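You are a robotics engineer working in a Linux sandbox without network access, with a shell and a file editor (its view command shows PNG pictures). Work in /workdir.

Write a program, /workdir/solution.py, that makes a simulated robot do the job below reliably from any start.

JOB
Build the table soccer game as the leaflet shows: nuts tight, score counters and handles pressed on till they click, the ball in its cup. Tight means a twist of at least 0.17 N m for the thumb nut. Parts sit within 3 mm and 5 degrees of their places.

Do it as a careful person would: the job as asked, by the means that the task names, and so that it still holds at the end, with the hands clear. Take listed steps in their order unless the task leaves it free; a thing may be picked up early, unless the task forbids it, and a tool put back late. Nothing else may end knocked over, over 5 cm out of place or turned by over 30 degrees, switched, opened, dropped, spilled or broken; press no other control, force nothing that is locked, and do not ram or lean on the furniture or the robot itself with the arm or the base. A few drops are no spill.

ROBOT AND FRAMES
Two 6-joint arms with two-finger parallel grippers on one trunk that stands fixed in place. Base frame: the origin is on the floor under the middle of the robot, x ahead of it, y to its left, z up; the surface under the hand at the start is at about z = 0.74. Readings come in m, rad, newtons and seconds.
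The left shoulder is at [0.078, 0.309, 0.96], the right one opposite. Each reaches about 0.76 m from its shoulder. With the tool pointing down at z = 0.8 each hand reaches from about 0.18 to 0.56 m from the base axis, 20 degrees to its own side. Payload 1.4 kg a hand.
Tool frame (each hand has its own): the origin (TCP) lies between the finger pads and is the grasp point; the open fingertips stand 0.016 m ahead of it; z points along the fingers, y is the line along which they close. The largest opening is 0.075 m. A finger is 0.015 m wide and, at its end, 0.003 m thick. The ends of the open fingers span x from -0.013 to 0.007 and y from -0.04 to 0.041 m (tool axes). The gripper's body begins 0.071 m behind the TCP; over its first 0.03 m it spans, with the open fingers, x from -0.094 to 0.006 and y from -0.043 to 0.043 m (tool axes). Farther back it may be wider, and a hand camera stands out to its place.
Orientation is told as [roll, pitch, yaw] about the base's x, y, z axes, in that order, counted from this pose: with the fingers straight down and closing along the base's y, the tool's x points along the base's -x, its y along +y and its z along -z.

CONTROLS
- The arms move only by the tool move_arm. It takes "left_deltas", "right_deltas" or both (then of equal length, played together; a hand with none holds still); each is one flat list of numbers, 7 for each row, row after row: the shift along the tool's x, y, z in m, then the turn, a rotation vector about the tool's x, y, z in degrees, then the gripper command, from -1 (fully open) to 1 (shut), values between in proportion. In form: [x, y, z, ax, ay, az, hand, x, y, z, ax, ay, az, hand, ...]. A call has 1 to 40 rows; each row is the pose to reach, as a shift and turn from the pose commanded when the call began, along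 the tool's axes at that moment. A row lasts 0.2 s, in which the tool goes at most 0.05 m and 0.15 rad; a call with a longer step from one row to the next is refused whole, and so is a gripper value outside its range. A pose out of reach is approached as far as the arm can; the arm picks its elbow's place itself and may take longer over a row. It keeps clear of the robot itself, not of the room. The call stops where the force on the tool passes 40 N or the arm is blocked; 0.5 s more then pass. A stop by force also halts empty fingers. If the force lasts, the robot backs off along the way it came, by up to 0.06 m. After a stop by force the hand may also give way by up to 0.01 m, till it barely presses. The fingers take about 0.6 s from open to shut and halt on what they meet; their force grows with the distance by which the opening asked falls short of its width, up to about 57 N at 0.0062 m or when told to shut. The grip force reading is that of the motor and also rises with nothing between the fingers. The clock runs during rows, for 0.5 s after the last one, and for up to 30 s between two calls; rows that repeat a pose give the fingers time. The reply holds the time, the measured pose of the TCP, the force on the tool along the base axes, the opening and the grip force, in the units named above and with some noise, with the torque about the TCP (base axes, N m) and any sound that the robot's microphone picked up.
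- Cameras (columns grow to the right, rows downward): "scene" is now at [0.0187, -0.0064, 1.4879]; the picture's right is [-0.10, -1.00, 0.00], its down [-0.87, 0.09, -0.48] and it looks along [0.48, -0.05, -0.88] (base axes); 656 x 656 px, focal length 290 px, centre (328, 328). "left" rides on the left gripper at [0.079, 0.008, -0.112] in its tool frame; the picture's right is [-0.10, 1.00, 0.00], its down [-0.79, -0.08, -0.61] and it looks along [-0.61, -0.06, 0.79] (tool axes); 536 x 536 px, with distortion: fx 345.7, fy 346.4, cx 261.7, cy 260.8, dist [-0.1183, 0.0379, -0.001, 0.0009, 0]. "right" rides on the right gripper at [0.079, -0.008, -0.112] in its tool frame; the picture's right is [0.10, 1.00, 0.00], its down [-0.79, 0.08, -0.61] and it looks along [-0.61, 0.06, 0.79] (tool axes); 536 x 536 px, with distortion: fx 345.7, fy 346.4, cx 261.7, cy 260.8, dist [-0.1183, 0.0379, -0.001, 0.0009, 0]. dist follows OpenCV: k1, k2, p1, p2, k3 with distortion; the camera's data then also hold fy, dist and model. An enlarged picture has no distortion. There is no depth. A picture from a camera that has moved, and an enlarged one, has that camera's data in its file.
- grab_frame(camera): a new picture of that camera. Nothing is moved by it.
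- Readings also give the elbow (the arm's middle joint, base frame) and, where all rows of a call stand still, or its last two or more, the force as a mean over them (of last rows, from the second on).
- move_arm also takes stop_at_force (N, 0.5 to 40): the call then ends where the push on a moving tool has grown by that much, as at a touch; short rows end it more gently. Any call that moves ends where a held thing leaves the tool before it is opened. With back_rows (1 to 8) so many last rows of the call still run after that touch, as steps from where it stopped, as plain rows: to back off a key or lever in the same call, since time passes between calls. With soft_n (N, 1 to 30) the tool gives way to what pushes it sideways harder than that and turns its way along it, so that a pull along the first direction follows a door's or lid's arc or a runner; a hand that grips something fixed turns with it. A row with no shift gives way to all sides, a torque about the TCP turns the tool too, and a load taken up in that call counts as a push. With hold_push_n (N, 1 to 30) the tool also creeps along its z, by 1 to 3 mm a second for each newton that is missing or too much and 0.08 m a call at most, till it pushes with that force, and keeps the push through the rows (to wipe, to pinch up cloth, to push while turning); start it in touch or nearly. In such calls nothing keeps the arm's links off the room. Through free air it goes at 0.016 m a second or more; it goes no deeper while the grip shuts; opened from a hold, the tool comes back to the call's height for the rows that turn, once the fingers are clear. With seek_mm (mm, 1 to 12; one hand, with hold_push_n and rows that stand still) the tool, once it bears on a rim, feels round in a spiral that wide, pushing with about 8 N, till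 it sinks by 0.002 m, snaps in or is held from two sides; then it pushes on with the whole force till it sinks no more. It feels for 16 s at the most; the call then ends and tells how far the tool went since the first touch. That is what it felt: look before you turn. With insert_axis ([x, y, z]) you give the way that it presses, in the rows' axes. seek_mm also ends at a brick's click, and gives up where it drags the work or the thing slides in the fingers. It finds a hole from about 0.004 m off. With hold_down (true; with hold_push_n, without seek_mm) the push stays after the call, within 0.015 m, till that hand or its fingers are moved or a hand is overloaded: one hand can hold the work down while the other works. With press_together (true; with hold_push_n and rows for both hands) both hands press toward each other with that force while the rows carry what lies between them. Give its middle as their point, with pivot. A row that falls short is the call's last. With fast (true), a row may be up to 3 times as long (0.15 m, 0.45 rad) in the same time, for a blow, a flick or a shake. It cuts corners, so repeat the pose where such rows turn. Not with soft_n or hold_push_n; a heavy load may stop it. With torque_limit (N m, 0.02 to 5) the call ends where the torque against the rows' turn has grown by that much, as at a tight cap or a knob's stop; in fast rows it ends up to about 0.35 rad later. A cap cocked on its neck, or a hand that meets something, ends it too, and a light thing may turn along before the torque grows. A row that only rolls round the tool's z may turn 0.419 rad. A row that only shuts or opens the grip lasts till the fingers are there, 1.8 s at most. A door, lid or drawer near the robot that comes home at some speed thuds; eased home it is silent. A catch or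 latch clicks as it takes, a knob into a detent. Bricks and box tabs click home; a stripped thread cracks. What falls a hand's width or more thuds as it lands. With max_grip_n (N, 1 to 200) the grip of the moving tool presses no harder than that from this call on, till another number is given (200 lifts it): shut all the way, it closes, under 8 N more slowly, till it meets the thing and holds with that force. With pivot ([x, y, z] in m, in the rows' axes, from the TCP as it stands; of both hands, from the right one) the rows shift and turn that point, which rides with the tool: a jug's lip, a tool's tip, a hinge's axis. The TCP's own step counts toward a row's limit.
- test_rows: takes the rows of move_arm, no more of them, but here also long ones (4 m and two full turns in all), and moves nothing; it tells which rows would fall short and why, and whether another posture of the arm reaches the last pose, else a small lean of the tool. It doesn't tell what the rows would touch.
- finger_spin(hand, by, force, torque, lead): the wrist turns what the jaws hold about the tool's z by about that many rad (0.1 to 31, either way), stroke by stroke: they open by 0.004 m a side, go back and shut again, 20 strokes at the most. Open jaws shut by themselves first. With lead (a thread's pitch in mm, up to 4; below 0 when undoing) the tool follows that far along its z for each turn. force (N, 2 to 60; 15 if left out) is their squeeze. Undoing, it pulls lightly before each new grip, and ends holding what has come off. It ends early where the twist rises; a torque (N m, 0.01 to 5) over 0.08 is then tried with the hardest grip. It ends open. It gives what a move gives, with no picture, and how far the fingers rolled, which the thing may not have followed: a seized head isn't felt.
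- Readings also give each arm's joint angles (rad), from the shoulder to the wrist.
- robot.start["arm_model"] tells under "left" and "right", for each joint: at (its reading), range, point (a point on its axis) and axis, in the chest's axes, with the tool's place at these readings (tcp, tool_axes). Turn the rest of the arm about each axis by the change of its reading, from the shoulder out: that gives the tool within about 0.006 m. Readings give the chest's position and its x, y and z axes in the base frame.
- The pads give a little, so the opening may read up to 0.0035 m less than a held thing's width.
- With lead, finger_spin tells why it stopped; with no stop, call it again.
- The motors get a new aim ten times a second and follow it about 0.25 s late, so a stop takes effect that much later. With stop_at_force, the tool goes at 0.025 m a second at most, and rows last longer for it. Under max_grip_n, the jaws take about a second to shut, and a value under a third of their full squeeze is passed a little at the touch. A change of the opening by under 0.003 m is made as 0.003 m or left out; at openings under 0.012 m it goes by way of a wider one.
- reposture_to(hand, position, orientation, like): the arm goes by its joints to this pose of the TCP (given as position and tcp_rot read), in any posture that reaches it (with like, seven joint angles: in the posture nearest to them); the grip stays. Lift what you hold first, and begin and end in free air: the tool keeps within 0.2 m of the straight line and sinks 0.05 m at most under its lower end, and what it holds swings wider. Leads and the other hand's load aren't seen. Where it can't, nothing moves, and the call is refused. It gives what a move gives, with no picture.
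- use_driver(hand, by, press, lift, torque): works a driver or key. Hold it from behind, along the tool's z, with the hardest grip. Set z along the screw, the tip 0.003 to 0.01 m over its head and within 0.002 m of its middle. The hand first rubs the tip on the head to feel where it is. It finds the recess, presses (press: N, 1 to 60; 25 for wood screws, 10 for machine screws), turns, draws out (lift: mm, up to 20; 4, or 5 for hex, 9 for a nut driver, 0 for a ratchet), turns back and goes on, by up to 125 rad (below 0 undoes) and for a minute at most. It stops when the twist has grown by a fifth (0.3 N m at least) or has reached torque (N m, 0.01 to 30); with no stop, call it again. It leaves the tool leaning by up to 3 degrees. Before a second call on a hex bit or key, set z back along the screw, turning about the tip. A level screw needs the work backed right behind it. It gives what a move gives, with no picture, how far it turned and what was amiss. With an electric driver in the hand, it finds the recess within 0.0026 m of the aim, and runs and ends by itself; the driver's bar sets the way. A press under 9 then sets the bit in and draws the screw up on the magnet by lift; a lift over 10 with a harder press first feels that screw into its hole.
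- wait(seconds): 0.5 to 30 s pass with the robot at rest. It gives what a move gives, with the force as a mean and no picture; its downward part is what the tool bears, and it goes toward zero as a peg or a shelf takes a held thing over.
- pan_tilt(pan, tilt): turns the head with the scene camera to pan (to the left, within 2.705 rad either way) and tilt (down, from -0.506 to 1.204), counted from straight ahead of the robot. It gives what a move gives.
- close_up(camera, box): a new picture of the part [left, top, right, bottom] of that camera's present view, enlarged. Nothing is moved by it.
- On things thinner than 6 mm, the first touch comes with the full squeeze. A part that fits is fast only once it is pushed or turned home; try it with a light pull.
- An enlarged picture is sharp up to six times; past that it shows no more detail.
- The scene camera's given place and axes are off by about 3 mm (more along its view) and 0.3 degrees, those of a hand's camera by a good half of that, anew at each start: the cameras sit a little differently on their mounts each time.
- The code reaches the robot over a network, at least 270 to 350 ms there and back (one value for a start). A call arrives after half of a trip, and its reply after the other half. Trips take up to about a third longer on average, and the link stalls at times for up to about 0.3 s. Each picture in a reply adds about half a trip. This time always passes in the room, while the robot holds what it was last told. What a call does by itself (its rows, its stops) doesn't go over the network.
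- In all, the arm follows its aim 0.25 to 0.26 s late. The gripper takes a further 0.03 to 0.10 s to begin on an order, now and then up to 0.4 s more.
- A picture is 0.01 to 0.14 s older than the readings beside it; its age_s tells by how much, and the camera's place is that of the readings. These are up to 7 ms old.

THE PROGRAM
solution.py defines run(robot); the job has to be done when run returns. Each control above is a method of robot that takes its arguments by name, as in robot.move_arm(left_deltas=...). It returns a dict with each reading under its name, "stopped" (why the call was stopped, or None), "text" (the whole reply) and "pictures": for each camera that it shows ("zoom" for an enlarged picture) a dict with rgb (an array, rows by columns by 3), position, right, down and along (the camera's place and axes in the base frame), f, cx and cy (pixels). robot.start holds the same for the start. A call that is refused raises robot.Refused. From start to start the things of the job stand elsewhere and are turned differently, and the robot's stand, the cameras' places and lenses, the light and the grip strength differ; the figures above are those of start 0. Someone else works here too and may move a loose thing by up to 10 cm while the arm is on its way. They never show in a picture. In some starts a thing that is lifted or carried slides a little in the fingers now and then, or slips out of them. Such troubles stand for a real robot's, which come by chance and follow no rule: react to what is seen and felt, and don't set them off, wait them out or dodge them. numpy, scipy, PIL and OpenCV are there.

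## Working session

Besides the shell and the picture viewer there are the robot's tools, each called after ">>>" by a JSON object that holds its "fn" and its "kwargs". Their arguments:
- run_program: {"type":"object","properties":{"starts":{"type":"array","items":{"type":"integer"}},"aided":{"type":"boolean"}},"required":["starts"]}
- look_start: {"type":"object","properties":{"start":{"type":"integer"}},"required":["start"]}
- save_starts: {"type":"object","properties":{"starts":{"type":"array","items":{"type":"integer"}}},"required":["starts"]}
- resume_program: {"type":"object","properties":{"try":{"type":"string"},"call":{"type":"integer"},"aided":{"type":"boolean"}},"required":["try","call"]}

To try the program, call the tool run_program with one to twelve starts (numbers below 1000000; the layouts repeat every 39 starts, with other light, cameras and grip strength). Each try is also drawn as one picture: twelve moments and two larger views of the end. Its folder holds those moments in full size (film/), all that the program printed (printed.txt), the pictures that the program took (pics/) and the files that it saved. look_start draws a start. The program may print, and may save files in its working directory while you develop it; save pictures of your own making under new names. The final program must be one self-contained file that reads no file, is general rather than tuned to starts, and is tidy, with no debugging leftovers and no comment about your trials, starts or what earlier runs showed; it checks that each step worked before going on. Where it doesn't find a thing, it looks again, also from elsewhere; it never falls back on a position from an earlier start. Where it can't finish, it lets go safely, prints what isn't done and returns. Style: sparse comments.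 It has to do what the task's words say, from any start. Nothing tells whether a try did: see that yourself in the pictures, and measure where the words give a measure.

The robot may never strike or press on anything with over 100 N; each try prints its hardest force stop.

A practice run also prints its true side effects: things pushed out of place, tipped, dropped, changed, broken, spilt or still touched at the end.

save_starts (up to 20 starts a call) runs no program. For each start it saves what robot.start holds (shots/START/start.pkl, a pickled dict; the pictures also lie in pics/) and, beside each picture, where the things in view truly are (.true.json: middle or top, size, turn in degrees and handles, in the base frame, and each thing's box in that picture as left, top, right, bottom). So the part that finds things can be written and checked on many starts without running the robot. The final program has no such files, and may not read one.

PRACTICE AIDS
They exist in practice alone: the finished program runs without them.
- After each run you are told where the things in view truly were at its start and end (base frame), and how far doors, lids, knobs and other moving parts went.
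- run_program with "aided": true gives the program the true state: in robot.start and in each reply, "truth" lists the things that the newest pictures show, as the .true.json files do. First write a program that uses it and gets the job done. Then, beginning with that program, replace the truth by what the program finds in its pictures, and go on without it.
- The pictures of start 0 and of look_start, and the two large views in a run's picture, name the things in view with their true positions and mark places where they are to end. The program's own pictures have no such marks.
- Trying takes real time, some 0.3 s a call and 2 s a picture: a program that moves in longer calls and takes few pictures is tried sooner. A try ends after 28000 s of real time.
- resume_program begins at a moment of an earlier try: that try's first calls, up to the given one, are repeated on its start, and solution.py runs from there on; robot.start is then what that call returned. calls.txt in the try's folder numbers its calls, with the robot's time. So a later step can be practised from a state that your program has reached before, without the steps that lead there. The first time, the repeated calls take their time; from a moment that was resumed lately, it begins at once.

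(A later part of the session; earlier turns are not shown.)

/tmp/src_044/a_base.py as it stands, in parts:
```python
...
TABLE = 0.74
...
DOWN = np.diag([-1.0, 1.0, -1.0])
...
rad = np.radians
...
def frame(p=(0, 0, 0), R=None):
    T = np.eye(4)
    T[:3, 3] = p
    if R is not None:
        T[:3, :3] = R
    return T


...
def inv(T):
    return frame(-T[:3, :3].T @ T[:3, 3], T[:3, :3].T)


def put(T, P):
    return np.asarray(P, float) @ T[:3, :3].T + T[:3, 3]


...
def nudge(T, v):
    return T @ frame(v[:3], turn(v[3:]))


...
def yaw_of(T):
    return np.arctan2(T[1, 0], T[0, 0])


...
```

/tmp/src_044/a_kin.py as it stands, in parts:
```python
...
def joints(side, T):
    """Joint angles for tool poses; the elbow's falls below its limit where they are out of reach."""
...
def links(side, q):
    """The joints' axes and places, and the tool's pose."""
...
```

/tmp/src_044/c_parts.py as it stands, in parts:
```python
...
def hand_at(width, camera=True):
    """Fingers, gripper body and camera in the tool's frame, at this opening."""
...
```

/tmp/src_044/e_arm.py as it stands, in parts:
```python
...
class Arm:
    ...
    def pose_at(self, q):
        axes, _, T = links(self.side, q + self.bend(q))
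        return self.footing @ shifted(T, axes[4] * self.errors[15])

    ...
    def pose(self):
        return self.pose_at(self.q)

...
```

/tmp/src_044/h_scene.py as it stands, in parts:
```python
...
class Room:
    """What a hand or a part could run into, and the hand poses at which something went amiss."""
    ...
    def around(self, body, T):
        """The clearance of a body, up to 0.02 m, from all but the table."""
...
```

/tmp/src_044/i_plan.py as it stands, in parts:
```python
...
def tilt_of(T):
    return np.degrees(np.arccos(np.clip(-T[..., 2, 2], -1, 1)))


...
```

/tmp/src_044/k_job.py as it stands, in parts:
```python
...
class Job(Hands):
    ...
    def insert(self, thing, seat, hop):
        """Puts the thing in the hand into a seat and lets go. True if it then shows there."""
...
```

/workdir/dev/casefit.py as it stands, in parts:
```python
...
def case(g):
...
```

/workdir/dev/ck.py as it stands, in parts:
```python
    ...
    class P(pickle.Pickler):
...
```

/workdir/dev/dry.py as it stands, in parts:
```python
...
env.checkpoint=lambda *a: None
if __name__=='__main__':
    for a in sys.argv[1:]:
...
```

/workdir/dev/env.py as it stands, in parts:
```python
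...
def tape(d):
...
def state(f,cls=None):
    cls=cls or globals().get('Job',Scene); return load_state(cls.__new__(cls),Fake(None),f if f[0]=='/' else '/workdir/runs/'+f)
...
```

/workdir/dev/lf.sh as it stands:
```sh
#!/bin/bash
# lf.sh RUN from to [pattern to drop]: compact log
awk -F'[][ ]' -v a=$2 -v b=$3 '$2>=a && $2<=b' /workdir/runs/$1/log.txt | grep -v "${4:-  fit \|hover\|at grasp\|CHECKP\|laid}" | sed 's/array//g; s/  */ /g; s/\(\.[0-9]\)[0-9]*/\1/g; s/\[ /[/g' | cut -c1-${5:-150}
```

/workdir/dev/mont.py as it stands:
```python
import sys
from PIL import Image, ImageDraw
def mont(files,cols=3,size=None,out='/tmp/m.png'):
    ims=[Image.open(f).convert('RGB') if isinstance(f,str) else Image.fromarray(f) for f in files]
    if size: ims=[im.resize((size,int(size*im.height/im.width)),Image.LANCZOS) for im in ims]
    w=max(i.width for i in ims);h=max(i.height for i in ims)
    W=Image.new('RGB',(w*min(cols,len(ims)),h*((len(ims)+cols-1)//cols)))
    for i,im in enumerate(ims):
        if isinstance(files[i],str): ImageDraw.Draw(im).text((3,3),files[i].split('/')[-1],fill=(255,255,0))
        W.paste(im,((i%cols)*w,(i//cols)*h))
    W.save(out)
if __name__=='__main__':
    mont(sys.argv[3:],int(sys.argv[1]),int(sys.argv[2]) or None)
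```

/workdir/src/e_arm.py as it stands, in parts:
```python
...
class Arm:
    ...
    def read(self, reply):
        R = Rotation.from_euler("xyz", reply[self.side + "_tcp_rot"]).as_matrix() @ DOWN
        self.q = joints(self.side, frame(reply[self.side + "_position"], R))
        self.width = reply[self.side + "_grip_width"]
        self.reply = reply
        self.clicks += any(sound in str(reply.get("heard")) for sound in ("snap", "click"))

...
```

View /workdir/runs/044_start22/film.png

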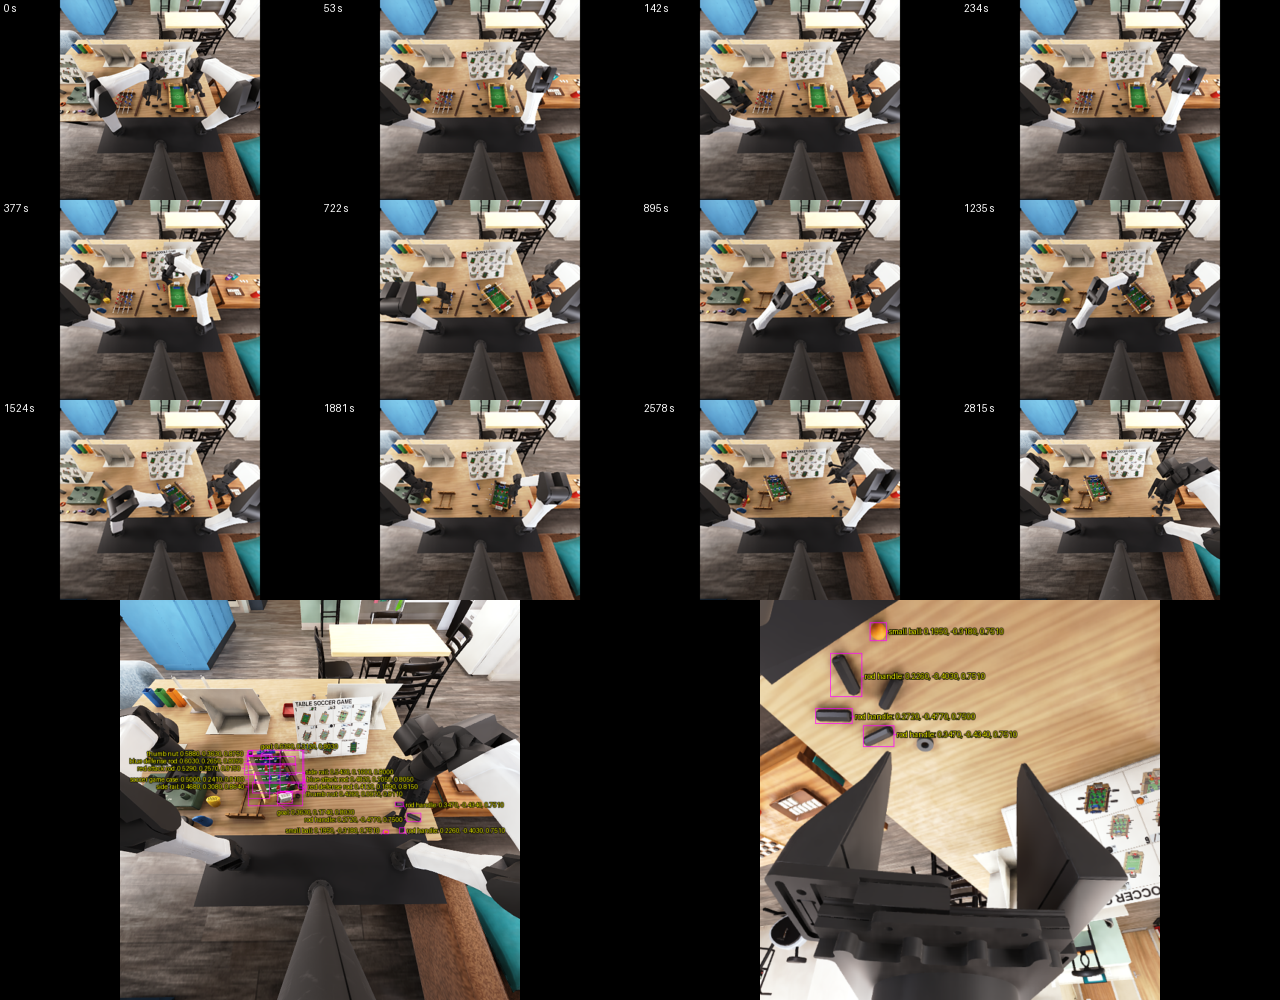

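View /workdir/runs/044_start25/film.png

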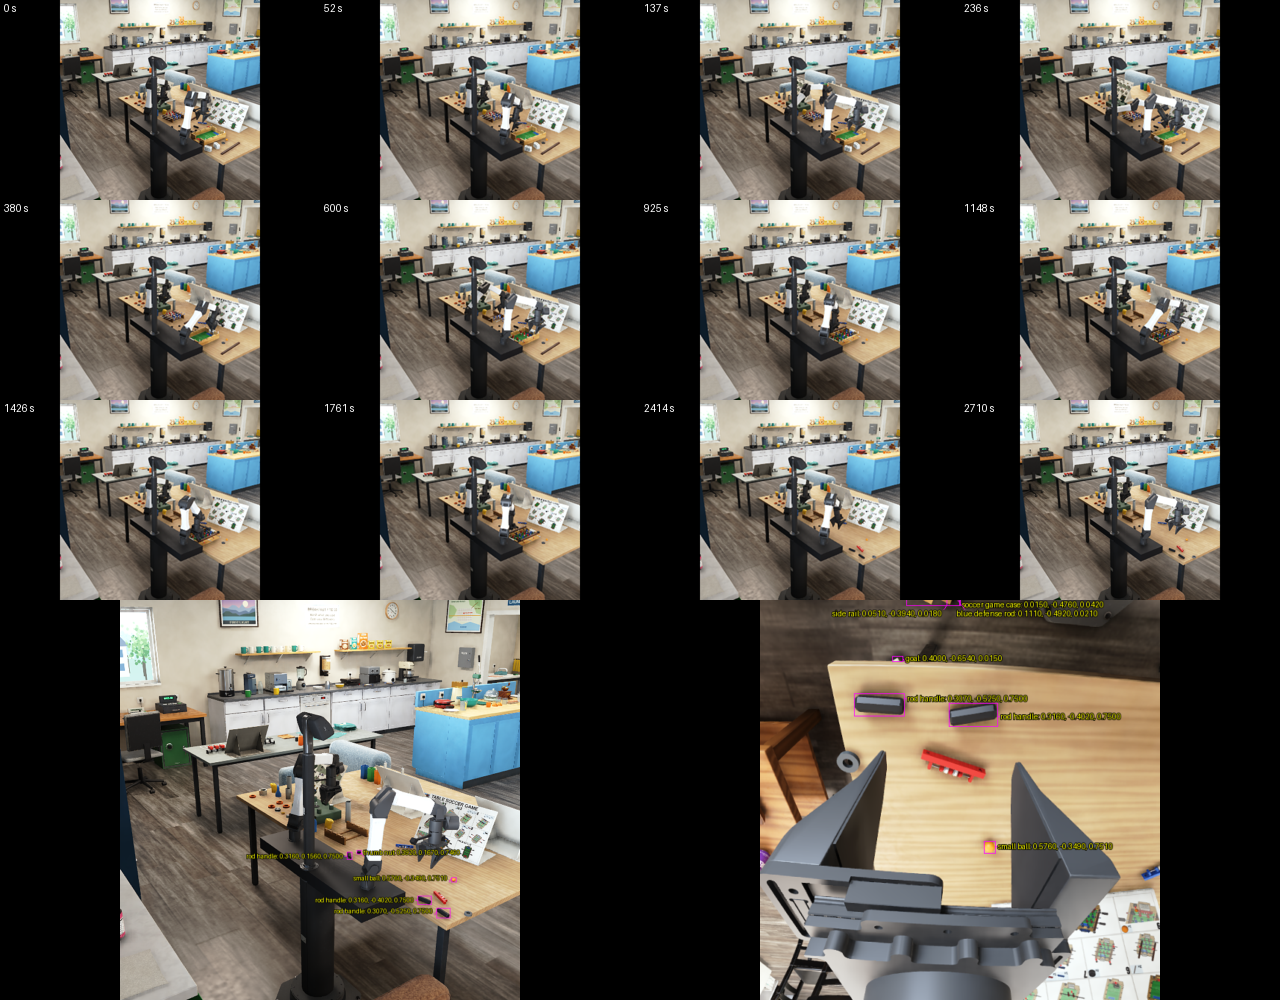

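```bash
cd /workdir/dev; cat env.py | head -90; ./lf.sh 044_start25 40 146 | head -50; ./lf.sh 044_start25 875 906 "xxx"; ls ../runs/044_start25 | head -50
```

```text
import sys,glob,json,pickle,os,time
sys.path.insert(0,'/workdir/dev')
from PIL import Image
from mont import mont
for _f in sorted(glob.glob('/workdir/src/*.py'))+['/workdir/dev/rec.py','/workdir/dev/ck.py']: exec(compile(open(_f).read(),_f,'exec'))
def tape(d):
    out=[]
    for g in sorted(glob.glob(d+'/tape*.pkl')):
        f=open(g,'rb')
        while True:
            try: out.append(pickle.load(f))
            except Exception: break
    for c,p in out[0][2]['pictures'].items():
        if os.path.exists(f'{d}/pics/000_{c}.png'): p['rgb']=np.array(Image.open(f'{d}/pics/000_{c}.png').convert('RGB'))
    pics=iter(sorted((p for p in glob.glob(d+'/pics/*_zoom.png')),key=lambda p:int(os.path.basename(p).split('_')[0])))
    for name,k,r in out:
        if name=='close_up' and isinstance(r,dict): r['pictures']['zoom']['file']=next(pics,None)
    return out
def rgb(p): return dict(p,rgb=np.array(Image.open(p['file']).convert('RGB')))
class End(BaseException): pass
class Replay:
    replay=True
    class Refused(Exception): pass
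    def __init__(s,d,stop=None): s.T=tape(d); s.start=s.T[0][2]; s.i=0; s.stop=stop; s.warned=False
    def __getattr__(s,name):
        def call(**k):
            s.i+=1
            if s.i>=len(s.T) or s.i==s.stop: raise End()
            n,k0,r=s.T[s.i]
            if n!=name: print('DIVERGED at',s.i,n,name); raise End()
            if isinstance(r,str): raise s.Refused(r)
            if n=='close_up': r=dict(r,pictures={'zoom':rgb(r['pictures']['zoom'])})
            return r
        return call
def draw(view,items,k=1):
    im=cv2.resize(view.image,None,fx=k,fy=k,interpolation=cv2.INTER_CUBIC)
    for n,(B,T) in enumerate(items):
        i,_=B.seen(put(inv(T),view.pose[:3,3])); i=i[put(inv(view.pose)@T,B.p[i])[:,2]>0.02]
        a=(view.pixels(put(T,B.p[i]-B.dir[i]*B.length[i,None]*.3))+.5)*k-.5; b=(view.pixels(put(T,B.p[i]+B.dir[i]*B.length[i,None]*.3))+.5)*k-.5
        for p,q in zip(a,b):
            if np.abs(np.r_[p,q]).max()<5000: cv2.line(im,tuple((p*16).astype(int)),tuple((q*16).astype(int)),[(0,255,255),(255,0,255),(255,255,0)][n%3],1,cv2.LINE_AA,4)
    return im
class Fake:
    replay=True
    class Refused(Exception): pass
    def __init__(s,start): s.start=start
def state(f,cls=None):
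    cls=cls or globals().get('Job',Scene); return load_state(cls.__new__(cls),Fake(None),f if f[0]=='/' else '/workdir/runs/'+f)
def up(m,k=1.2): return cv2.resize(np.ascontiguousarray(np.uint8(np.clip(m,0,255))[::-1,::-1]),None,fx=k,fy=k)
def topview(S,k=1.2):
    im=np.zeros(GRID+(3,)); im[S.table]=(90,80,60); im[...,0]+=S.heights*650
    for t in S.things: im[footprint([(t.body,t.pose)])]={CASE:(0,120,0),RACK:(120,90,0),GOAL:(255,255,255),RAIL:(200,0,200),NUT:(0,255,255),HANDLE:(0,0,0),BALL:(255,200,0),RING:(150,150,150)}.get(t.kind,(255,60,60) if 'red' in t.kind.name else (60,60,255))
    return up(im,k)
KINDS={k.name:k for k in (*LOOSE,*RODS,CASE,RACK)}
def fits(run):
    out=[]; jp={}; f=open(f'/workdir/runs/{run}/fits.pkl','rb')
    while True:
        try: r=pickle.load(f)
        except Exception: return out
        for v in r['views']: v['jpg']=jp.setdefault(v['vid'],v['jpg'])
        out.append(r)
def mkview(d):
    v=View.__new__(View); v.image=np.ascontiguousarray(cv2.imdecode(d['jpg'],1)[...,::-1]); v.pose,v.f,v.centre=d['pose'],d['f'],d['centre']; v.size=np.array(v.image.shape[1::-1])
    v.screens=[(hand_at(round(d['width']/MM),False),inv(v.pose)@d['tool'],2*MM)]; return v
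[63 140s] found handle [358.7 67.8 ] 171 0.6
[63 140s] found ring [512.8 -339.9] 0 0.6
[63 140s] found handle [509.1 67.5] 12 0.5
[63 140s] found handle [396.9 -17.2] 15 0.5
[63 140s] found handle [415.9 129.3] 159 0.5
[63 140s] found thumb nut [289.9 88.9] 0 0.5
[63 140s] found thumb nut [367.8 188.1] 0 0.4
[63 140s] found side rail [597.5 259.1 ] 18 0.4
[63 140s] found thumb nut [450.8 4.7 ] 0 0.4
[63 140s] found thumb nut [284.8 213.9] 0 0.4
[63 140s] found blue score counter [637.8 113.6] -135 0.4
[63 140s] found side rail [499.5 -447.9] 12 0.3
[63 140s] found red score counter [594.5 -28.6] 125 0.3
[63 140s] found goal [298.4 -363.9] 26 0.3
[63 140s] found goal [401.6 -366.9] 169 0.2
[63 140s] found ball [576.6 -319.6] 0 0.2
[63 140s] route goal 1 hops 2.0 right 4 checks [306.2 -190.7] tilts 0.0 0.0
[63 140s] route goal 1 hops 2.0 right 4 checks [306.2 -190.7] tilts 0.0 0.0
[66 155s] face goal -1.0 False
[66 155s] route goal 1 hops 2.1 right 4 checks [306.2 -190.7] tilts 0.0 0.0
[66 155s] route goal 1 hops 2.0 right 4 checks [306.2 -190.7] tilts 0.0 0.0
[68 159s] face goal 1.0 False
[68 159s] route goal 1 hops 2.1 right 4 checks [306.2 -190.7] tilts 0.0 0.0
[68 159s] route goal 1 hops 2.0 right 4 checks [306.2 -190.7] tilts 0.0 0.0
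[76 180s] width 29.4 30.0 [-0.6 0.2 0.0 0.1 -0.0 -0.2 ]
[82 189s] peck 0 sunk -1.4 track [0.4 0.5 -1.2] off [-0.3 -0.0 45.4 0.1 -0.0 0.2]
[85 195s] peck 8 sunk 6.3 track [0.5 -0.4 -6.1] off [-0.7 1.0 37.7 -0.0 0.2 -0.1 ]
[85 195s] slide 37.7 [-0.7 1.0 37.7 -0.0 0.2 -0.1 ]
[86 200s] slide -0.2 [-0.8 -0.0 -0.2 0.0 0.1 -0.2]
[91 204s] seated goal [-0.7 1.0 0.3 0.9 0.3 0.2] 0.7
[91 204s] DONE goal
[91 204s] stand goal 10.1 [395. -170.] 6 [2587.9 1.2]
[91 204s] route red score counter 1 hops 9.8 left 28 checks [310. 0.] tilts 38.0 38.0
[94 218s] route red score counter 1 hops 9.9 left 28 checks [310. 0.] tilts 38.0 38.0
[113 260s] width 70.8 70.8 [-2.5 0.8 -2.0 -0.3 -0.3 -0.0]
[119 274s] route case 1 hops 2.0 right 4 checks [395. -170.] tilts 0.0 0.0
[129 304s] width 11.7 15.0 [0.0 -0.5 0.4 0.2 -0.2 0.0]
[144 328s] case off [-9.2 -0.3 0. 0. 0. 0.4]
[144 328s] route goal 1 hops 3.4 right 4 checks [539.1 -154.0] tilts 15.0 15.0
[881 1864s] fit case [0.2 -0.0 -0.0 0.1 -0.0 -0.0] 0.9 = 0.8 0.7 220
[881 1864s] fit thumb nut [-0.0 0.1 -0.3 0.6 -0.2 0. ] 0.9 = 0.8 0.9 47
[881 1864s] stroke 14 miss [-0.3 1.0 -0.7] width 23.2 lag 3.6 twist 0.5 squeeze 43 height 0.3 score 0.9
[881 1864s] DONE thumb nut
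[881 1864s] CHECKPOINT 881
[881 1864s] stand thumb nut 6.3 [425. -240.] 42 [2.9 0. ]
[881 1864s] route handle 1 hops 3.6 right 8 checks [325. -510.] tilts 0.0 0.0
[883 1876s] fit handle [-2.0 -3.3 -0.5 -0.1 0.0 5.7] 0.7 = 0.5 0.8 28
[886 1882s] fit handle [0.2 -0.2 -0.1 -0.0 -0.0 0.0] 0.7 = 0.6 0.8 25
[886 1882s] hover [1.7 -0. -2.4 0.1 0.0 0.3]
[887 1889s] at grasp [-0.4 -0.3 -1.2 0.3 0.0 0.3 ]
[888 1890s] at grasp again [-0.7 0.8 2.0 -0.3 -0.1 -0.2]
[890 1893s] width 19.3 20.0 [-0.3 0.3 1.8 -0.3 -0.1 -0.3]
[893 1905s] fit handle [0.2 -0.5 -1.0 -0.0 -0.0 -0.1] 0.7 = 0.6 0.8 39
[894 1908s] heard thud, thud, thud, thud
[894 1908s] laid [2.2 2.2 0.7 0.4 -0.3 -0.1]
[897 1913s] route case 1 hops 2.4 right 32 checks [425. -240.] tilts 15.0 15.0
[899 1919s] fit case [2.7 0.1 0.7 -0.3 -0.3 0.2 ] 0.0 = 0.1 0.0 20
[899 1919s] fit case [3.6 -4.0 0.3 -0.0 -0.2 1.0] 0.1 = 0.1 0.0 21
[901 1924s] fit case [1.3 -2.2 -1.9 -0.0 -0.6 -2.8] 0.0 = 0.0 0.0 39
[903 1928s] fit case [5.2 -2.3 0.1 -0.3 -0.0 -5.0] 0.0 = 0.0 0.0 56
[905 1932s] fit case [2.3 3.4 -0.6 -0.0 0.2 -2.5] 0.0 = 0.1 0.0 37
[905 1932s] TROUBLE the case was not found
calls.txt
film
film.png
fits.pkl
log.txt
pics
printed.txt
solution.py
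state0063.pkl
state0091.pkl
state0172.pkl
state0214.pkl
state0239.pkl
state0349.pkl
state0399.pkl
state0423.pkl
state0493.pkl
state0600.pkl
state0729.pkl
state0881.pkl
state0953.pkl
state1055.pkl
state1166.pkl
state1228.pkl
tape00.pkl
tape01.pkl
tape02.pkl
tape03.pkl
tape04.pkl
tape05.pkl
tape06.pkl
tape07.pkl
tape08.pkl
```

```bash
cd /workdir/dev; cat /tmp/n1.py; sed -n '880,897p' ../runs/044_start25/calls.txt | cut -c1-220; python3 /tmp/n1.py 044_start25 882 897 right; ls ../runs/044_start25/pics | tail -400 | head -5; ls ../runs/044_start25/film
```

```text
import sys; sys.path.insert(0,'/workdir/dev')
from env import *
run,a,b,side=sys.argv[1],int(sys.argv[2]),int(sys.argv[3]),sys.argv[4]
T=tape('/workdir/runs/'+run); n=0
for name,k,r in T[1:]:
    if not isinstance(r,dict): continue
    n+=1
    if a<=n<=b and name!='close_up':
        d=np.array(k.get(side+'_deltas',[0]*7)).reshape(-1,7)
        print(n,name[:6],len(d),'rot',d[:,5].round(0)[[0,-1]],'g%.2f'%d[-1,6],'t%.1f'%r['time'],'J',np.degrees(r[side+'_joint angles']).round(1)[3:],'F',r[side+'_contact_force'],'T',r[side+'_ft_torque'],'w%.1f'%(r[side+'_grip_width']*1000),r[side+'_grasp_force'],(r['stopped'] or '')[:18],r.get('heard',''))
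880 1864.5 s close_up
881 1865.0 s close_up
882 1876.1 s move_arm
883 1876.5 s close_up
884 1878.3 s move_arm
885 1881.8 s move_arm
886 1882.2 s close_up
887 1888.7 s move_arm
888 1890.2 s move_arm
889 1891.7 s move_arm
890 1892.8 s move_arm
891 1901.8 s move_arm
892 1905.2 s move_arm
893 1905.6 s close_up
894 1908.3 s move_arm
895 1909.6 s move_arm
896 1910.8 s move_arm
897 1912.7 s move_arm
882 move_a 37 rot [  -0. -174.] g-1.00 t1876.1 J [ 71.9  59.8  88.7 -60.4] F [-0.3, 0.2, 1.7] T [-0.01, 0.03, 0.01] w75.0 0.0  
884 move_a 4 rot [-2. -6.] g0.04 t1878.3 J [ 78.1  52.7  88.8 -65.9] F [0.5, -0.3, 0.4] T [0.03, 0.02, -0.01] w36.1 0.1  
885 move_a 13 rot [ 2. -0.] g0.04 t1881.8 J [ 78.8  51.5  89.1 -65.9] F [0.4, -0.4, 1.6] T [-0.03, 0.01, -0.03] w36.1 0.1  
887 move_a 27 rot [ 0. -0.] g0.04 t1888.7 J [ 79.8  48.   89.1 -65.7] F [-0.2, 0.3, 1.2] T [-0.07, -0.01, -0.06] w36.1 0.1  
888 move_a 3 rot [-0. -0.] g0.04 t1890.2 J [ 79.7  48.   88.7 -66.2] F [-0.9, 0.3, 0.2] T [0.0, -0.03, -0.03] w36.1 0.1  
889 move_a 1 rot [0. 0.] g1.00 t1891.7 J [ 79.7  48.1  88.8 -66.4] F [-1.8, -1.9, 0.0] T [0.02, 0.0, -0.01] w19.3 56.8  
890 move_a 1 rot [0. 0.] g1.00 t1892.8 J [ 79.7  48.1  88.8 -66.4] F [-1.0, -1.6, 0.6] T [0.0, -0.01, -0.02] w19.3 56.7  
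891 move_a 40 rot [ -0. 164.] g1.00 t1901.8 J [99.5 38.6 92.6 16.4] F [5.5, -5.5, 6.1] T [-0.35, 0.4, 1.37] w19.9 56.9  
892 move_a 13 rot [ 5. 38.] g1.00 t1905.2 J [108.2  39.   93.3  41.5] F [-3.3, -0.4, 11.7] T [-0.08, 0.22, 0.78] w19.6 57.4  
894 move_a 8 rot [-5.  0.] g1.00 t1908.3 J [109.8  33.8  90.3  46.8] F [-1.7, 0.0, 3.9] T [0.03, 0.01, 0.07] w19.3 57.0  thud, thud, thud, thud
895 move_a 2 rot [-0. -0.] g1.00 t1909.6 J [109.8  33.8  90.4  46.9] F [0.3, 0.4, -0.1] T [0.01, 0.02, 0.02] w19.3 57.1  
896 move_a 1 rot [0. 0.] g0.04 t1910.8 J [109.8  33.8  90.4  46.9] F [-0.5, -0.6, -0.7] T [-0.01, -0.02, 0.01] w36.1 0.0  
897 move_a 5 rot [0. 0.] g0.04 t1912.7 J [107.6  40.5  90.4  46.9] F [0.4, 0.1, -1.0] T [-0.03, -0.01, 0.02] w36.1 0.1  
369_zoom.json
369_zoom.png
372_zoom.json
372_zoom.png
375_zoom.json
00_0s.png
01_52s.png
02_137s.png
03_236s.png
04_380s.png
05_600s.png
06_925s.png
07_1148s.png
08_1426s.png
09_1761s.png
10_2414s.png
11_2710s.png
```

```bash
cd /workdir/dev; cat > /tmp/p1.py <<'E'
import sys; sys.path.insert(0,'/workdir/dev')
from env import *
def calls(run):
    out=[None]
    for name,k,r in tape('/workdir/runs/'+run)[1:]:
        if isinstance(r,dict): out.append((name,k,r))
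    return out
def qof(r,side):
    R = Rotation.from_euler("xyz", r[side + "_tcp_rot"]).as_matrix() @ DOWN
    return joints(side, frame(r[side + "_position"], R))
def path(C,n,side):
    m=n-1
    while side+'_position' not in C[m][2]: m-=1
    T0=links(side,qof(C[m][2],side))[2]
    d=np.array(C[n][1][side+'_deltas']).reshape(-1,7)
    return [joints(side,nudge(T0,np.r_[x[:3],rad(x[3:6])])) for x in d]
if __name__=='__main__':
    run,st,side=sys.argv[1:4]; S=state(f'{run}/state{int(st):04d}.pkl'); arm=getattr(S,side); C=calls(run)
    print('case',S.case.pose[:3,3]*1000,np.degrees(yaw_of(S.case.pose)))
    on=[t for t in S.things if t is S.case or t.base is S.case or (t.base and getattr(t.base,'base',None) is S.case)]
    R=Room(on,S.heights*0,[])
    for n in map(int,sys.argv[4:]):
        for q in path(C,n,side):
            T=arm.pose_at(q); P=put(T,hand_at(20).corners)
            print(n,T[:3,3]*1000,'tilt %.0f low %.0f clear %.1f'%(tilt_of(T),(P[:,2].min()-TABLE)*1000,R.around(hand_at(20),T)*1000),'in case',put(inv(S.case.pose),T[:3,3])*1000,np.degrees(q).round())
E
python3 /tmp/p1.py 044_start25 881 right 891 892
```

```text
case [ 390.19 -169.58  740.03] 5.97162484681545
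891 [402.1  -20.79 777.67] tilt 1 low 21 clear -0.5 in case [ 27.24 147.01  36.65] [41. 51. 78. 50.  1. 66.]
891 [403.74 -23.43 800.5 ] tilt 1 low 44 clear 0.5 in case [ 28.54 144.37  59.51] [41. 48. 77. 54.  1. 67.]
891 [403.17 -23.6  825.79] tilt 1 low 70 clear 9.7 in case [ 27.9  144.45  84.79] [41. 46. 75. 58.  1. 67.]
891 [402.84 -24.2  850.58] tilt 1 low 94 clear 20.0 in case [ 27.45 144.06 109.59] [40. 44. 72. 63.  1. 67.]
891 [402.49 -24.32 865.23] tilt 1 low 109 clear 20.0 in case [ 27.06 144.09 124.24] [40. 44. 70. 65.  1. 67.]
891 [402.32 -24.42 869.79] tilt 1 low 114 clear 20.0 in case [ 26.86 144.04 128.8 ] [40. 43. 69. 66.  1. 67.]
891 [401.96 -34.34 866.62] tilt 0 low 111 clear 20.0 in case [ 25.48 134.18 125.7 ] [39. 43. 71. 66.  1. 65.]
891 [408.89 -46.32 867.45] tilt 1 low 111 clear 20.0 in case [ 31.13 121.55 126.63] [38. 43. 71. 66.  1. 63.]
891 [415.43 -61.49 868.7 ] tilt 1 low 113 clear 20.0 in case [ 36.05 105.79 128.01] [35. 42. 72. 66.  1. 60.]
891 [420.69 -75.95 868.75] tilt 1 low 113 clear 20.0 in case [ 39.78  90.86 128.17] [33. 42. 72. 65.  1. 57.]
891 [425.45 -90.51 868.74] tilt 1 low 113 clear 20.0 in case [ 43.    75.89 128.27] [31. 42. 73. 65.  1. 54.]
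891 [ 429.51 -104.9   868.68] tilt 1 low 113 clear 20.0 in case [ 45.54  61.16 128.33] [29. 41. 74. 65.  1. 52.]
891 [ 433.08 -119.35  868.64] tilt 1 low 112 clear 20.0 in case [ 47.58  46.42 128.4 ] [27. 41. 74. 65.  1. 49.]
891 [ 436.   -133.56  868.55] tilt 1 low 112 clear 20.0 in case [ 49.02  31.98 128.42] [25. 40. 75. 64.  1. 46.]
891 [ 438.44 -147.8   868.51] tilt 1 low 112 clear 20.0 in case [ 49.96  17.56 128.48] [23. 40. 76. 64.  1. 43.]
891 [ 440.31 -161.77  868.42] tilt 1 low 112 clear 20.0 in case [ 50.36   3.48 128.49] [20. 40. 76. 64.  1. 40.]
891 [ 441.72 -175.73  868.37] tilt 1 low 112 clear 20.0 in case [ 50.31 -10.56 128.54] [18. 39. 77. 63.  1. 38.]
891 [ 442.59 -189.38  868.28] tilt 1 low 112 clear 20.0 in case [ 49.76 -24.22 128.55] [16. 39. 78. 63.  1. 35.]
891 [ 443.07 -203.    868.21] tilt 1 low 112 clear 20.0 in case [ 48.82 -37.82 128.57] [14. 38. 79. 63.  1. 32.]
891 [ 443.04 -216.28  868.13] tilt 1 low 112 clear 20.0 in case [ 47.4  -51.02 128.58] [12. 38. 79. 62.  1. 29.]
891 [ 442.65 -229.51  868.05] tilt 1 low 112 clear 20.0 in case [ 45.64 -64.15 128.59] [10. 37. 80. 62.  1. 27.]
891 [ 441.8  -242.39  867.97] tilt 1 low 112 clear 20.0 in case [ 43.46 -76.87 128.6 ] [ 8. 37. 81. 62.  1. 24.]
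891 [ 440.62 -255.22  867.89] tilt 1 low 112 clear 20.0 in case [ 40.95 -89.5  128.61] [ 6. 36. 82. 61.  1. 21.]
891 [ 439.05 -267.67  867.8 ] tilt 1 low 112 clear 20.0 in case [  38.1  -101.73  128.59] [ 3. 36. 83. 61.  1. 18.]
891 [ 437.16 -280.07  867.73] tilt 1 low 112 clear 20.0 in case [  34.92 -113.86  128.6 ] [ 1. 36. 83. 61.  1. 16.]
891 [ 434.94 -292.09  867.57] tilt 1 low 111 clear 20.0 in case [  31.46 -125.58  128.52] [-1. 35. 84. 60.  1. 13.]
891 [ 432.48 -304.04  863.75] tilt 1 low 108 clear 20.0 in case [  27.78 -137.25  124.78] [-3. 35. 85. 59.  1. 10.]
891 [ 429.67 -315.63  859.94] tilt 1 low 104 clear 20.0 in case [  23.8  -148.5   121.03] [-5. 35. 87. 58.  1.  7.]
891 [ 426.59 -327.16  856.54] tilt 1 low 100 clear 20.0 in case [  19.54 -159.67  117.7 ] [-7. 34. 88. 57.  1.  4.]
891 [ 423.24 -338.32  853.41] tilt 1 low 97 clear 20.0 in case [  15.06 -170.45  114.64] [-9. 34. 89. 56.  1.  2.]
891 [ 419.63 -349.44  849.83] tilt 1 low 94 clear 20.0 in case [  10.32 -181.16  111.13] [-11.  34.  90.  55.   1.  -1.]
891 [ 415.85 -360.2   844.12] tilt 1 low 88 clear 20.0 in case [   5.45 -191.51  105.48] [-14.  34.  91.  54.   1.  -4.]
891 [ 411.7  -370.9   838.45] tilt 1 low 82 clear 20.0 in case [   0.22 -201.76   99.87] [-16.  34.  93.  53.   1.  -7.]
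891 [ 405.24 -380.68  824.52] tilt 0 low 68 clear 20.0 in case [  -7.19 -210.91   85.99] [-18.  35.  94.  51.   1.  -9.]
891 [ 400.58 -390.88  816.35] tilt 0 low 60 clear 20.0 in case [ -12.87 -220.63   77.88] [-20.  36.  96.  49.   1. -12.]
891 [ 395.66 -400.72  809.76] tilt 0 low 54 clear 20.0 in case [ -18.76 -229.95   71.33] [-22.  36.  97.  48.   1. -15.]
891 [ 393.18 -411.59  812.22] tilt 1 low 56 clear 20.0 in case [ -22.37 -240.49   73.86] [-24.  35.  98.  47.   1. -18.]
891 [ 387.96 -421.23  808.43] tilt 1 low 52 clear 20.0 in case [ -28.56 -249.56   70.12] [-26.  35. 100.  45.   1. -20.]
891 [ 382.45 -430.86  806.46] tilt 1 low 50 clear 20.0 in case [ -35.03 -258.57   68.21] [-28.  34. 100.  45.   1. -23.]
891 [ 376.8  -440.16  804.66] tilt 1 low 49 clear 20.0 in case [ -41.62 -267.25   66.45] [-31.  34. 101.  44.   1. -26.]
892 [ 400.24 -476.1   815.14] tilt 10 low 59 clear 20.0 in case [ -22.07 -305.36   77.25] [-32.  33. 100.  38.  -2. -19.]
892 [ 395.96 -486.14  814.02] tilt 10 low 58 clear 20.0 in case [ -27.37 -314.91   76.19] [-34.  33. 100.  38.  -2. -22.]
892 [ 391.37 -496.21  812.87] tilt 10 low 56 clear 20.0 in case [ -32.97 -324.45   75.09] [-36.  33. 100.  38.  -2. -25.]
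892 [ 386.6  -506.    811.68] tilt 10 low 55 clear 20.0 in case [ -38.74 -333.7    73.96] [-38.  33. 100.  37.  -1. -28.]
892 [ 381.5  -515.8   810.45] tilt 10 low 54 clear 20.0 in case [ -44.82 -342.92   72.78] [-40.  33. 100.  37.  -1. -31.]
892 [ 376.21 -525.32  809.2 ] tilt 10 low 52 clear 20.0 in case [ -51.07 -351.85   71.58] [-42.  33. 101.  37.  -1. -34.]
892 [ 370.69 -534.66  807.92] tilt 10 low 51 clear 20.0 in case [ -57.53 -360.58   70.34] [-44.  33. 101.  36.  -1. -37.]
892 [ 367.35 -540.04  807.16] tilt 10 low 50 clear 20.0 in case [ -61.41 -365.58   69.61] [-45.  34. 101.  36.  -0. -38.]
892 [ 366.3  -541.7   806.92] tilt 10 low 50 clear 20.0 in case [ -62.63 -367.13   69.38] [-46.  34. 101.  36.  -0. -39.]
892 [ 365.2  -541.39  793.51] tilt 9 low 36 clear 20.0 in case [ -63.66 -366.8    55.96] [-46.  36. 101.  35.  -1. -39.]
892 [ 365.48 -541.67  790.69] tilt 9 low 34 clear 20.0 in case [ -63.4  -367.13   53.15] [-46.  36. 101.  34.  -1. -39.]
892 [ 365.48 -541.67  790.69] tilt 9 low 34 clear 20.0 in case [ -63.4  -367.13   53.15] [-46.  36. 101.  34.  -1. -39.]
892 [ 365.48 -541.67  790.69] tilt 9 low 34 clear 20.0 in case [ -63.4  -367.13   53.15] [-46.  36. 101.  34.  -1. -39.]
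```

```bash
cd /workdir/dev; ./lf.sh 044_start22 60 66 | grep found; grep -n "tow \|out of reach\|STOPPED" ../runs/044_start22/log.txt | sed -n '2,9p' | cut -c1-420; ./lf.sh 044_start22 900 1130 | grep -v "out of reach" | cut -c1-130 | head -90
```

```text
465:[671 1435s] tow thumb nut right [185.28 -97.81 767.99] 15.0 [63.95 28.47  0.  ]
467:[675 1453s] ["right hand out of reach, approached as far as the arm can: row 9 (row 9: the arm would meet the robot's body; short by 0.006 m and 0.0 rad)"]
468:[676 1454s] ["right hand out of reach, approached as far as the arm can: row 1 (row 1: the arm would meet the robot's body; short by 0.003 m and 0.0 rad)"]
469:[677 1455s] ["right hand out of reach, approached as far as the arm can: row 1 (row 1: the arm would meet the robot's body; short by 0.02 m and 0.035 rad)"]
473:[686 1470s] tow thumb nut left [164.59  10.22 768.2 ] 15.0 [86.99 96.61  0.  ]
474:[688 1485s] STOPPED move_arm stopped in row 22 (left hand): the arm was blocked (arm near the robot's body); the commanded pose is now the measured one
475:[691 1490s] ["left hand out of reach, approached as far as the arm can: row 7 (row 7: the arm would meet the robot's body; short by 0.006 m and 0.0 rad)"]
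478:[699 1505s] tow thumb nut left [164.59  10.22 768.2 ] 15.0 [86.99 96.61  0.  ]
[902 1976s] route red score counter 2 hops 10.1 right 10 checks [325. -480.] tilts 30.0 33.0
[915 2006s] width 70.7 70.8 [-1.4 2.7 -1.9 0.0 -0.6 -0.6]
[921 2021s] route red score counter 1 hops 2.0 right 6 checks [289.2 -137.0] tilts 0.0 0.0
[929 2043s] width 13.1 13.8 [-0.1 -1.8 0.5 0.7 0.0 -0.4]
[935 2056s] peck 0 sunk -1.4 track [-5.7 0.2 -1.8] off [5.3 1.9 8.3 0.1 -0.4 0.3]
[938 2061s] peck 0 sunk -3.0 track [-1.1 0.0 -0.2] off [0.8 0.2 9.9 0.2 1.2 0.1]
[941 2066s] peck 7 sunk 5.2 track [-0.0 -0.6 -5.7] off [-0.0 0.2 1.7 0.3 -0.0 0.2]
[941 2066s] slide 1.8 [-0.0 0.2 1.7 0.3 -0.0 0.2]
[942 2069s] press 1 [(([-0.1, -0.4 , -0.0]), [0.5, -1.5, 3.1])]
[943 2071s] press 2 [(([-0.1, -0.4, -0.0]), [0.6, -0.1, 4.8])]
[944 2072s] press 4 [(([-0.0, -0.3, -0.4]), [-0.4, -0.6, 6.2])]
[945 2074s] press 6 [(([0.0, -0.1, -0.5]), [-1.1, -2.5, 8.2])]
[946 2075s] press 9 [(([0.3, -0.6, -1.0]), [0.2, -0.3, 9.8])]
[947 2076s] press 12 [(([0.0, -0.2, -1.3]), [-1.3, -1.2, 13.7])]
[948 2078s] heard snap
[948 2078s] press 15 [(([0.0, -0.7, -1.8]), [-1.8, -1.1, 16.4])]
[954 2084s] seated red score counter [-0.3 0.5 0.2 0.7 1.2 0.2] 0.9
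[954 2084s] DONE red score counter
[954 2084s] route blue score counter 3 hops 15.1 right 30 checks [355. -465.] tilts 25.0 25.0
[964 2110s] width 22.7 23.7 [1. 1.5 1.9 -0.4 0.0 -0.4]
[970 2124s] route blue score counter 2 hops 11.7 right 14 checks [355. -450.] tilts 30.0 33.0
[985 2160s] width 70.9 70.8 [2.8 2.0 -1.2 -0.2 0.8 -0.5]
[991 2175s] route blue score counter 1 hops 3.7 right 6 checks [550.5 -262.0] tilts 7.0 7.0
[999 2198s] width 13.0 13.8 [0.7 -0.9 0.7 0.6 -0.2 -0.7]
[1005 2211s] peck 0 sunk -3.2 track [-2.4 3.4 -0.3] off [3.5 -2.2 10.1 0.0 0.2 0.0]
[1008 2216s] peck 0 sunk -1.6 track [-2.5 0.8 -0.8] off [2.7 -0.3 8.6 0.0 -0.5 0.0]
[1011 2221s] peck 0 sunk -1.5 track [0.6 0.2 -1.5] off [-0.2 -1.2 8.5 -0.1 -0.3 0.2 ]
[1014 2227s] peck 7 sunk -1.5 track [-0.0 -3.6 1.0] off [-1.2 3.4 8.4 -0.0 0.0 -0.5 ]
[1017 2233s] peck 7 sunk -1.5 track [-0.0 0.9 1.2] off [0.8 -1.9 8.5 0.0 -0.1 0.5]
[1020 2238s] peck 7 sunk 5.2 track [-0.3 -0.5 -4.9] off [0.0 0.4 1.8 0.3 -0.0 -0.1]
[1020 2238s] slide 1.8 [0.0 0.4 1.8 0.3 -0.0 -0.1]
[1021 2241s] press 1.0 [(([0.1, -0.5, -0.2]), [2.3, -0.7, 4.3])]
[1022 2243s] press 2.0 [(([0.1, -0.2, -0.3]), [2.7, -0.5, 5.7])]
[1023 2244s] press 4.0 [(([0.1, -0.3, -0.3]), [0.2, -0.8, 5.1])]
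[1024 2246s] press 6.0 [(([-0.0, -0.4, -0.7]), [-1.5, -0.3, 8.0])]
[1025 2247s] press 9.0 [(([0.4, -0.4, -0.8]), [-3.0, -1.0, 10.3])]
[1026 2248s] heard snap
[1026 2248s] press 12.0 [(([0.4, -0.9, -1.7]), [-1.4, -0.9, 14.3])]
[1032 2255s] seated blue score counter [0.0 0.7 0.8 0.5 -0.3 -0.0] 0.9
[1032 2255s] DONE blue score counter
[1032 2255s] stand handle of the red defense rod 5.0 [385. -40.] 0 [65.7 0.2]
[1032 2255s] route handle 1 hops 3.8 right 6 checks [280. -360.] tilts 15.0 15.0
[1043 2285s] width 19.3 20.0 [-0.3 1.2 1.7 -0.4 0.2 -0.2]
[1049 2301s] route handle 1 hops 3.4 right 10 checks [265. -480.] tilts 0.0 0.0
[1059 2328s] width 19.3 20.0 [-0.6 3.4 1.3 -0.6 0.2 -0.4]
[1065 2342s] tow handle left [223.8 10.8 776.3] 15.0 [27.4 -12.2 0. ]
[1072 2365s] towed [1.4 3.5 5.1 -1.0 0.1 -0.0]
[1081 2378s] offer handle [234.6 6.9 750.0] 156 0.6 False
[1081 2378s] found handle [234.6 6.9 750.0] 156 0.6
[1081 2378s] route handle 1 hops 4.3 right 6 checks [340. -435.] tilts 22.0 22.0
[1092 2409s] width 19.3 20.0 [-0.1 2.4 1.5 -0.0 0.3 -0.6 ]
[1099 2426s] tow thumb nut right [187.1 -97.1 768.2] 15.0 [73.6 81.7 0. ]
[1105 2441s] towed [93.3 20.4 -29.4 -0.8 0.6 -0.2]
[1114 2455s] offer thumb nut [185.6 -96.1 746. ] 0 0.3 False
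[1114 2455s] found thumb nut [185.6 -96.1 746. ] 0 0.3
[1114 2455s] tow thumb nut right [183.5 -97.7 768.3] 15.0 [95. 164.5 0. ]
[1120 2468s] towed [151.5 17.4 -50.3 -0.0 -0.0 0.5]
[1129 2481s] offer thumb nut [187.2 -94.6 746. ] 0 0.2 False
```

```bash
cd /workdir/dev; ./lf.sh 044_start22 1130 1190 | grep -v "out of reach" | cut -c1-130 | head -40; ./lf.sh 044_start18 0 330 "  fit \|hover\|at grasp\|CHECKP\|laid\|peck\|slide\|width" | head -90
```

```text
[1137 2496s] offer thumb nut [187.5 -94.8 746. ] 0 0.3 False
[1137 2496s] found thumb nut [187.5 -94.8 746. ] 0 0.3
[1137 2496s] tow thumb nut left [187.6 -92.5 768.3] 15.0 [85. 147.2 0. ]
[1144 2516s] towed [-203.2 36.5 -0.1 -9.9 -6.6 0.8]
[1150 2529s] heard pop
[1154 2537s] offer thumb nut [170.0 -88.1 746. ] 0 0.4 False
[1154 2537s] found thumb nut [170.0 -88.1 746. ] 0 0.4
[1154 2537s] route case 1 hops 2.4 right 24 checks [385. -40.] tilts 15.0 15.0
[1162 2558s] TROUBLE the case was not found
[1168 2570s] TROUBLE the case was not found
[1174 2582s] TROUBLE the case was not found
[1180 2595s] TROUBLE the case was not found
[1186 2607s] TROUBLE the case was not found
[61 131s] found thumb nut [402.6 -52.0] 0 0.6
[61 131s] found ring [517.9 -362.0] 0 0.5
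[61 131s] found thumb nut [557.0 92.1 ] 0 0.5
[61 131s] found blue score counter [724.7 216.8] 3 0.5
[61 131s] found thumb nut [593.4 5.2] 0 0.4
[61 131s] found handle [401.0 43.4] 12 0.4
[61 131s] found thumb nut [635.0 80.4] 0 0.4
[61 131s] found handle [469.2 -48.1] 158 0.4
[61 131s] found side rail [629.3 -516.5] 163 0.4
[61 131s] found red score counter [680.9 -16.3 ] -41 0.4
[61 131s] found handle [326.5 58.3] 16 0.4
[61 131s] found handle [472.6 49.7] -2 0.3
[61 131s] found goal [418.7 -368.6] 162 0.3
[61 131s] found side rail [442.6 239.4] 0 0.3
[61 131s] found goal [304.7 -223.1] 9 0.2
[61 131s] found ball [625.1 -349.9] 0 0.1
[61 131s] route goal 1 hops 2.0 right 4 checks [362.8 -192.5] tilts 0.0 0.0
[61 131s] route goal 1 hops 2.0 right 4 checks [362.8 -192.5] tilts 0.0 0.0
[64 145s] face goal -1.0 False
[64 145s] route goal 1 hops 2.0 right 4 checks [362.8 -192.5] tilts 0.0 0.0
[64 145s] route goal 1 hops 2.0 right 4 checks [362.8 -192.5] tilts 0.0 0.0
[87 188s] seated goal [-0.3 0.8 0.5 1.1 0.8 0.9] 0.7
[87 188s] DONE goal
[87 188s] stand goal 10.7 [425. -200.] -15 [2103996.6 0.1]
[87 188s] route case 1 hops 2.1 right 4 checks [425. -200.] tilts 7.0 7.0
[116 247s] case off [-2.8 -2.1 0. 0. 0. -0.5]
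[116 247s] route goal 1 hops 2.6 right 4 checks [570.3 -242.6] tilts 7.0 7.0
[124 260s] offer goal [426.5 -374.0 755. ] 160 0.2 False
[124 260s] found goal [426.5 -374.0 755. ] 160 0.2
[124 260s] route goal 3 hops 15.9 right 108 checks [355. -375.] tilts 0.0 0.0
[124 260s] route goal 3 hops 15.9 right 108 checks [355. -375.] tilts 0.0 0.0
[150 312s] offer goal [374.8 -337.2 755. ] 94 0.3 False
[150 312s] found goal [374.8 -337.2 755. ] 94 0.3
[150 312s] route goal 2 hops 10.9 right 104 checks [355. -480.] tilts 45.0 45.0
[150 312s] route goal 2 hops 10.9 right 104 checks [355. -480.] tilts 45.0 45.0
[165 355s] route goal 1 hops 2.6 right 4 checks [570.3 -242.6] tilts 7.0 7.0
[206 440s] TROUBLE a goal was not found
[227 486s] offer goal [816.7 -254.4 755. ] 4 0.1 False
[227 486s] offer goal [817.0 -254.3 755. ] 4 0.1 False
[237 516s] offer goal [816.7 -254.4 755. ] 4 0.1 False
[237 516s] found goal [816.7 -254.4 755. ] 4 0.1
[237 516s] TROUBLE it cannot be brought to its place
[239 528s] stand goal 10.7 [430. -270.] 39 [4.0 0.0]
[239 528s] route case 1 hops 2.0 right 4 checks [430. -270.] tilts 0.0 0.0
[278 601s] case off [1.1 -0.3 0. 0. 0. -0.3]
[278 601s] TROUBLE it cannot be brought to its place
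[280 604s] stand goal 11.1 [430. -230.] 42 [8.0 0.2 ]
[280 604s] route handle 1 hops 3.8 right 14 checks [325. -90.] tilts 7.0 7.0
[295 637s] route case 1 hops 2.0 right 4 checks [430. -230.] tilts 0.0 0.0
[317 681s] case off [-6.6 1.6 0. 0. 0. -0.4]
[317 681s] TROUBLE it cannot be brought to its place
[319 684s] stand goal 11.5 [425. -80.] 42 [4.3 0.4]
[319 684s] route thumb nut 1 hops 3.5 right 6 checks [325. -480.] tilts 0.0 0.0
```

```bash
cd /workdir/dev; ./lf.sh 044_start18 116 206 "zzz" | head -60; cat fv.py
```

```text
[116 247s] fit case [-0.3 -0.5 1.3 0.1 0.3 -0.2] 0.9 = 0.9 0.9 924
[116 247s] case off [-2.8 -2.1 0. 0. 0. -0.5]
[116 247s] route goal 1 hops 2.6 right 4 checks [570.3 -242.6] tilts 7.0 7.0
[118 251s] fit goal [-1.2 0.0 -0.1 0.1 0.0 0.0] 0.5 = 0.4 0.5 88
[118 251s] fit goal [-1.3 0.1 -0.2 0.1 0.0 0.0] 0.5 = 0.4 0.5 88
[124 260s] offer goal [426.5 -374.0 755. ] 160 0.2 False
[124 260s] found goal [426.5 -374.0 755. ] 160 0.2
[124 260s] route goal 3 hops 15.9 right 108 checks [355. -375.] tilts 0.0 0.0
[124 260s] route goal 3 hops 15.9 right 108 checks [355. -375.] tilts 0.0 0.0
[126 268s] fit goal [0.1 -2.8 -1.7 0.8 0.5 0.7] 0.5 = 0.3 0.8 53
[129 274s] fit goal [-0.2 -1.1 -1.5 -0.1 0.3 -1.8] 0.5 = 0.2 0.8 44
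[129 274s] hover [-4.2 -1.0 -3.2 -1.9 -0.1 -0.0]
[131 278s] fit goal [-0.4 -2.1 1.3 4.9 -0.7 0.0] 0.5 = 0.3 0.7 49
[131 278s] hover [0.7 -1.3 -4.6 -0.5 -1.3 5.0]
[133 282s] fit goal [-0.1 -3.7 1.6 3.4 -0.5 -0.4] 0.5 = 0.2 0.7 42
[133 282s] fit goal [-0.3 -3.7 1.8 3.4 -0.4 -0.3] 0.5 = 0.2 0.7 42
[133 282s] hover [2.0 -0.9 -4.5 -1.4 -1.2 3.7]
[135 286s] fit goal [-0.3 -1.3 -6.5 -6.3 0.2 -0.0] 0.4 = 0.2 0.6 39
[135 286s] fit goal [1.2 -0.4 -7.9 -5.8 -0.7 0.2] 0.4 = 0.2 0.6 40
[135 286s] hover [0.1 3.3 -3.4 -2.0 -0.7 0.2]
[136 292s] at grasp [3.3 1.6 9. -1.3 0.0 -0.2]
[141 298s] width 0.0 60.0 [2.9 1. 9.8 -1.0 -0.0 -0.3]
[150 312s] offer goal [374.8 -337.2 755. ] 94 0.3 False
[150 312s] found goal [374.8 -337.2 755. ] 94 0.3
[150 312s] route goal 2 hops 10.9 right 104 checks [355. -480.] tilts 45.0 45.0
[150 312s] route goal 2 hops 10.9 right 104 checks [355. -480.] tilts 45.0 45.0
[152 321s] fit goal [0.0 -0.5 0.1 -1.6 -3.1 -0.1] 0.8 = 0.7 0.9 125
[155 327s] fit goal [-0.2 -0.4 -2.3 0.2 -3.0 -0.0] 0.8 = 0.7 0.8 117
[155 327s] hover [1.0 -0.9 -0.5 -0.3 -3.3 0.0]
[156 336s] at grasp [-1.0 2.5 -3.5 -0.5 -0.6 -0.4]
[157 337s] at grasp again [-0.7 3. -3.2 -0.2 -0.5 -0.4]
[159 340s] width 59.8 60.0 [-0.1 2.2 -3.0 -0.0 -0.4 -0.4]
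[161 348s] fit goal [-2.5 0.8 0.1 0.3 -3.8 -0.0] 0.2 = 0.7 0.0 84
[161 348s] fit goal [-4.4 0.7 -0.2 0.3 -3.8 -0.0] 0.2 = 0.7 0.0 84
[162 350s] laid [0.7 -1.8 -1.7 -0.1 0.0 0.2]
[165 355s] route goal 1 hops 2.6 right 4 checks [570.3 -242.6] tilts 7.0 7.0
[167 358s] fit goal [-1.9 2.7 0.4 -0.3 0.5 -0.2] 0.3 = 0.3 0.2 68
[167 358s] fit goal [-2.1 2.7 0.2 -0.2 0.5 -0.2] 0.3 = 0.3 0.2 68
[206 440s] TROUBLE a goal was not found
# fv.py RUN size n[:kind[:view]] ... : overlays of logged fits (cyan result)
from env import *
F=fits(sys.argv[1]); ims=[]
for a in sys.argv[3:]:
    a=a.split(':')+['','']; rs=[r for r in F if r['n']==int(a[0])]
    r=[r for r in rs if a[1] in r['kind']][-1]; v=mkview(r['views'][int(a[2] or 0)])
    items=[(KINDS[r['kind']].body,r['pose'])]+[(CASE.body,q['pose']) for q in rs if q['kind']=='case' and r['kind']!='case'][-1:]
    im=draw(v,items,1.5); cv2.putText(im,f"{r['n']} {r['score']:.2f}",(5,25),0,.9,(255,255,0),2); ims.append(im)
mont(ims,max(1,1560//int(sys.argv[2])),int(sys.argv[2]))
```

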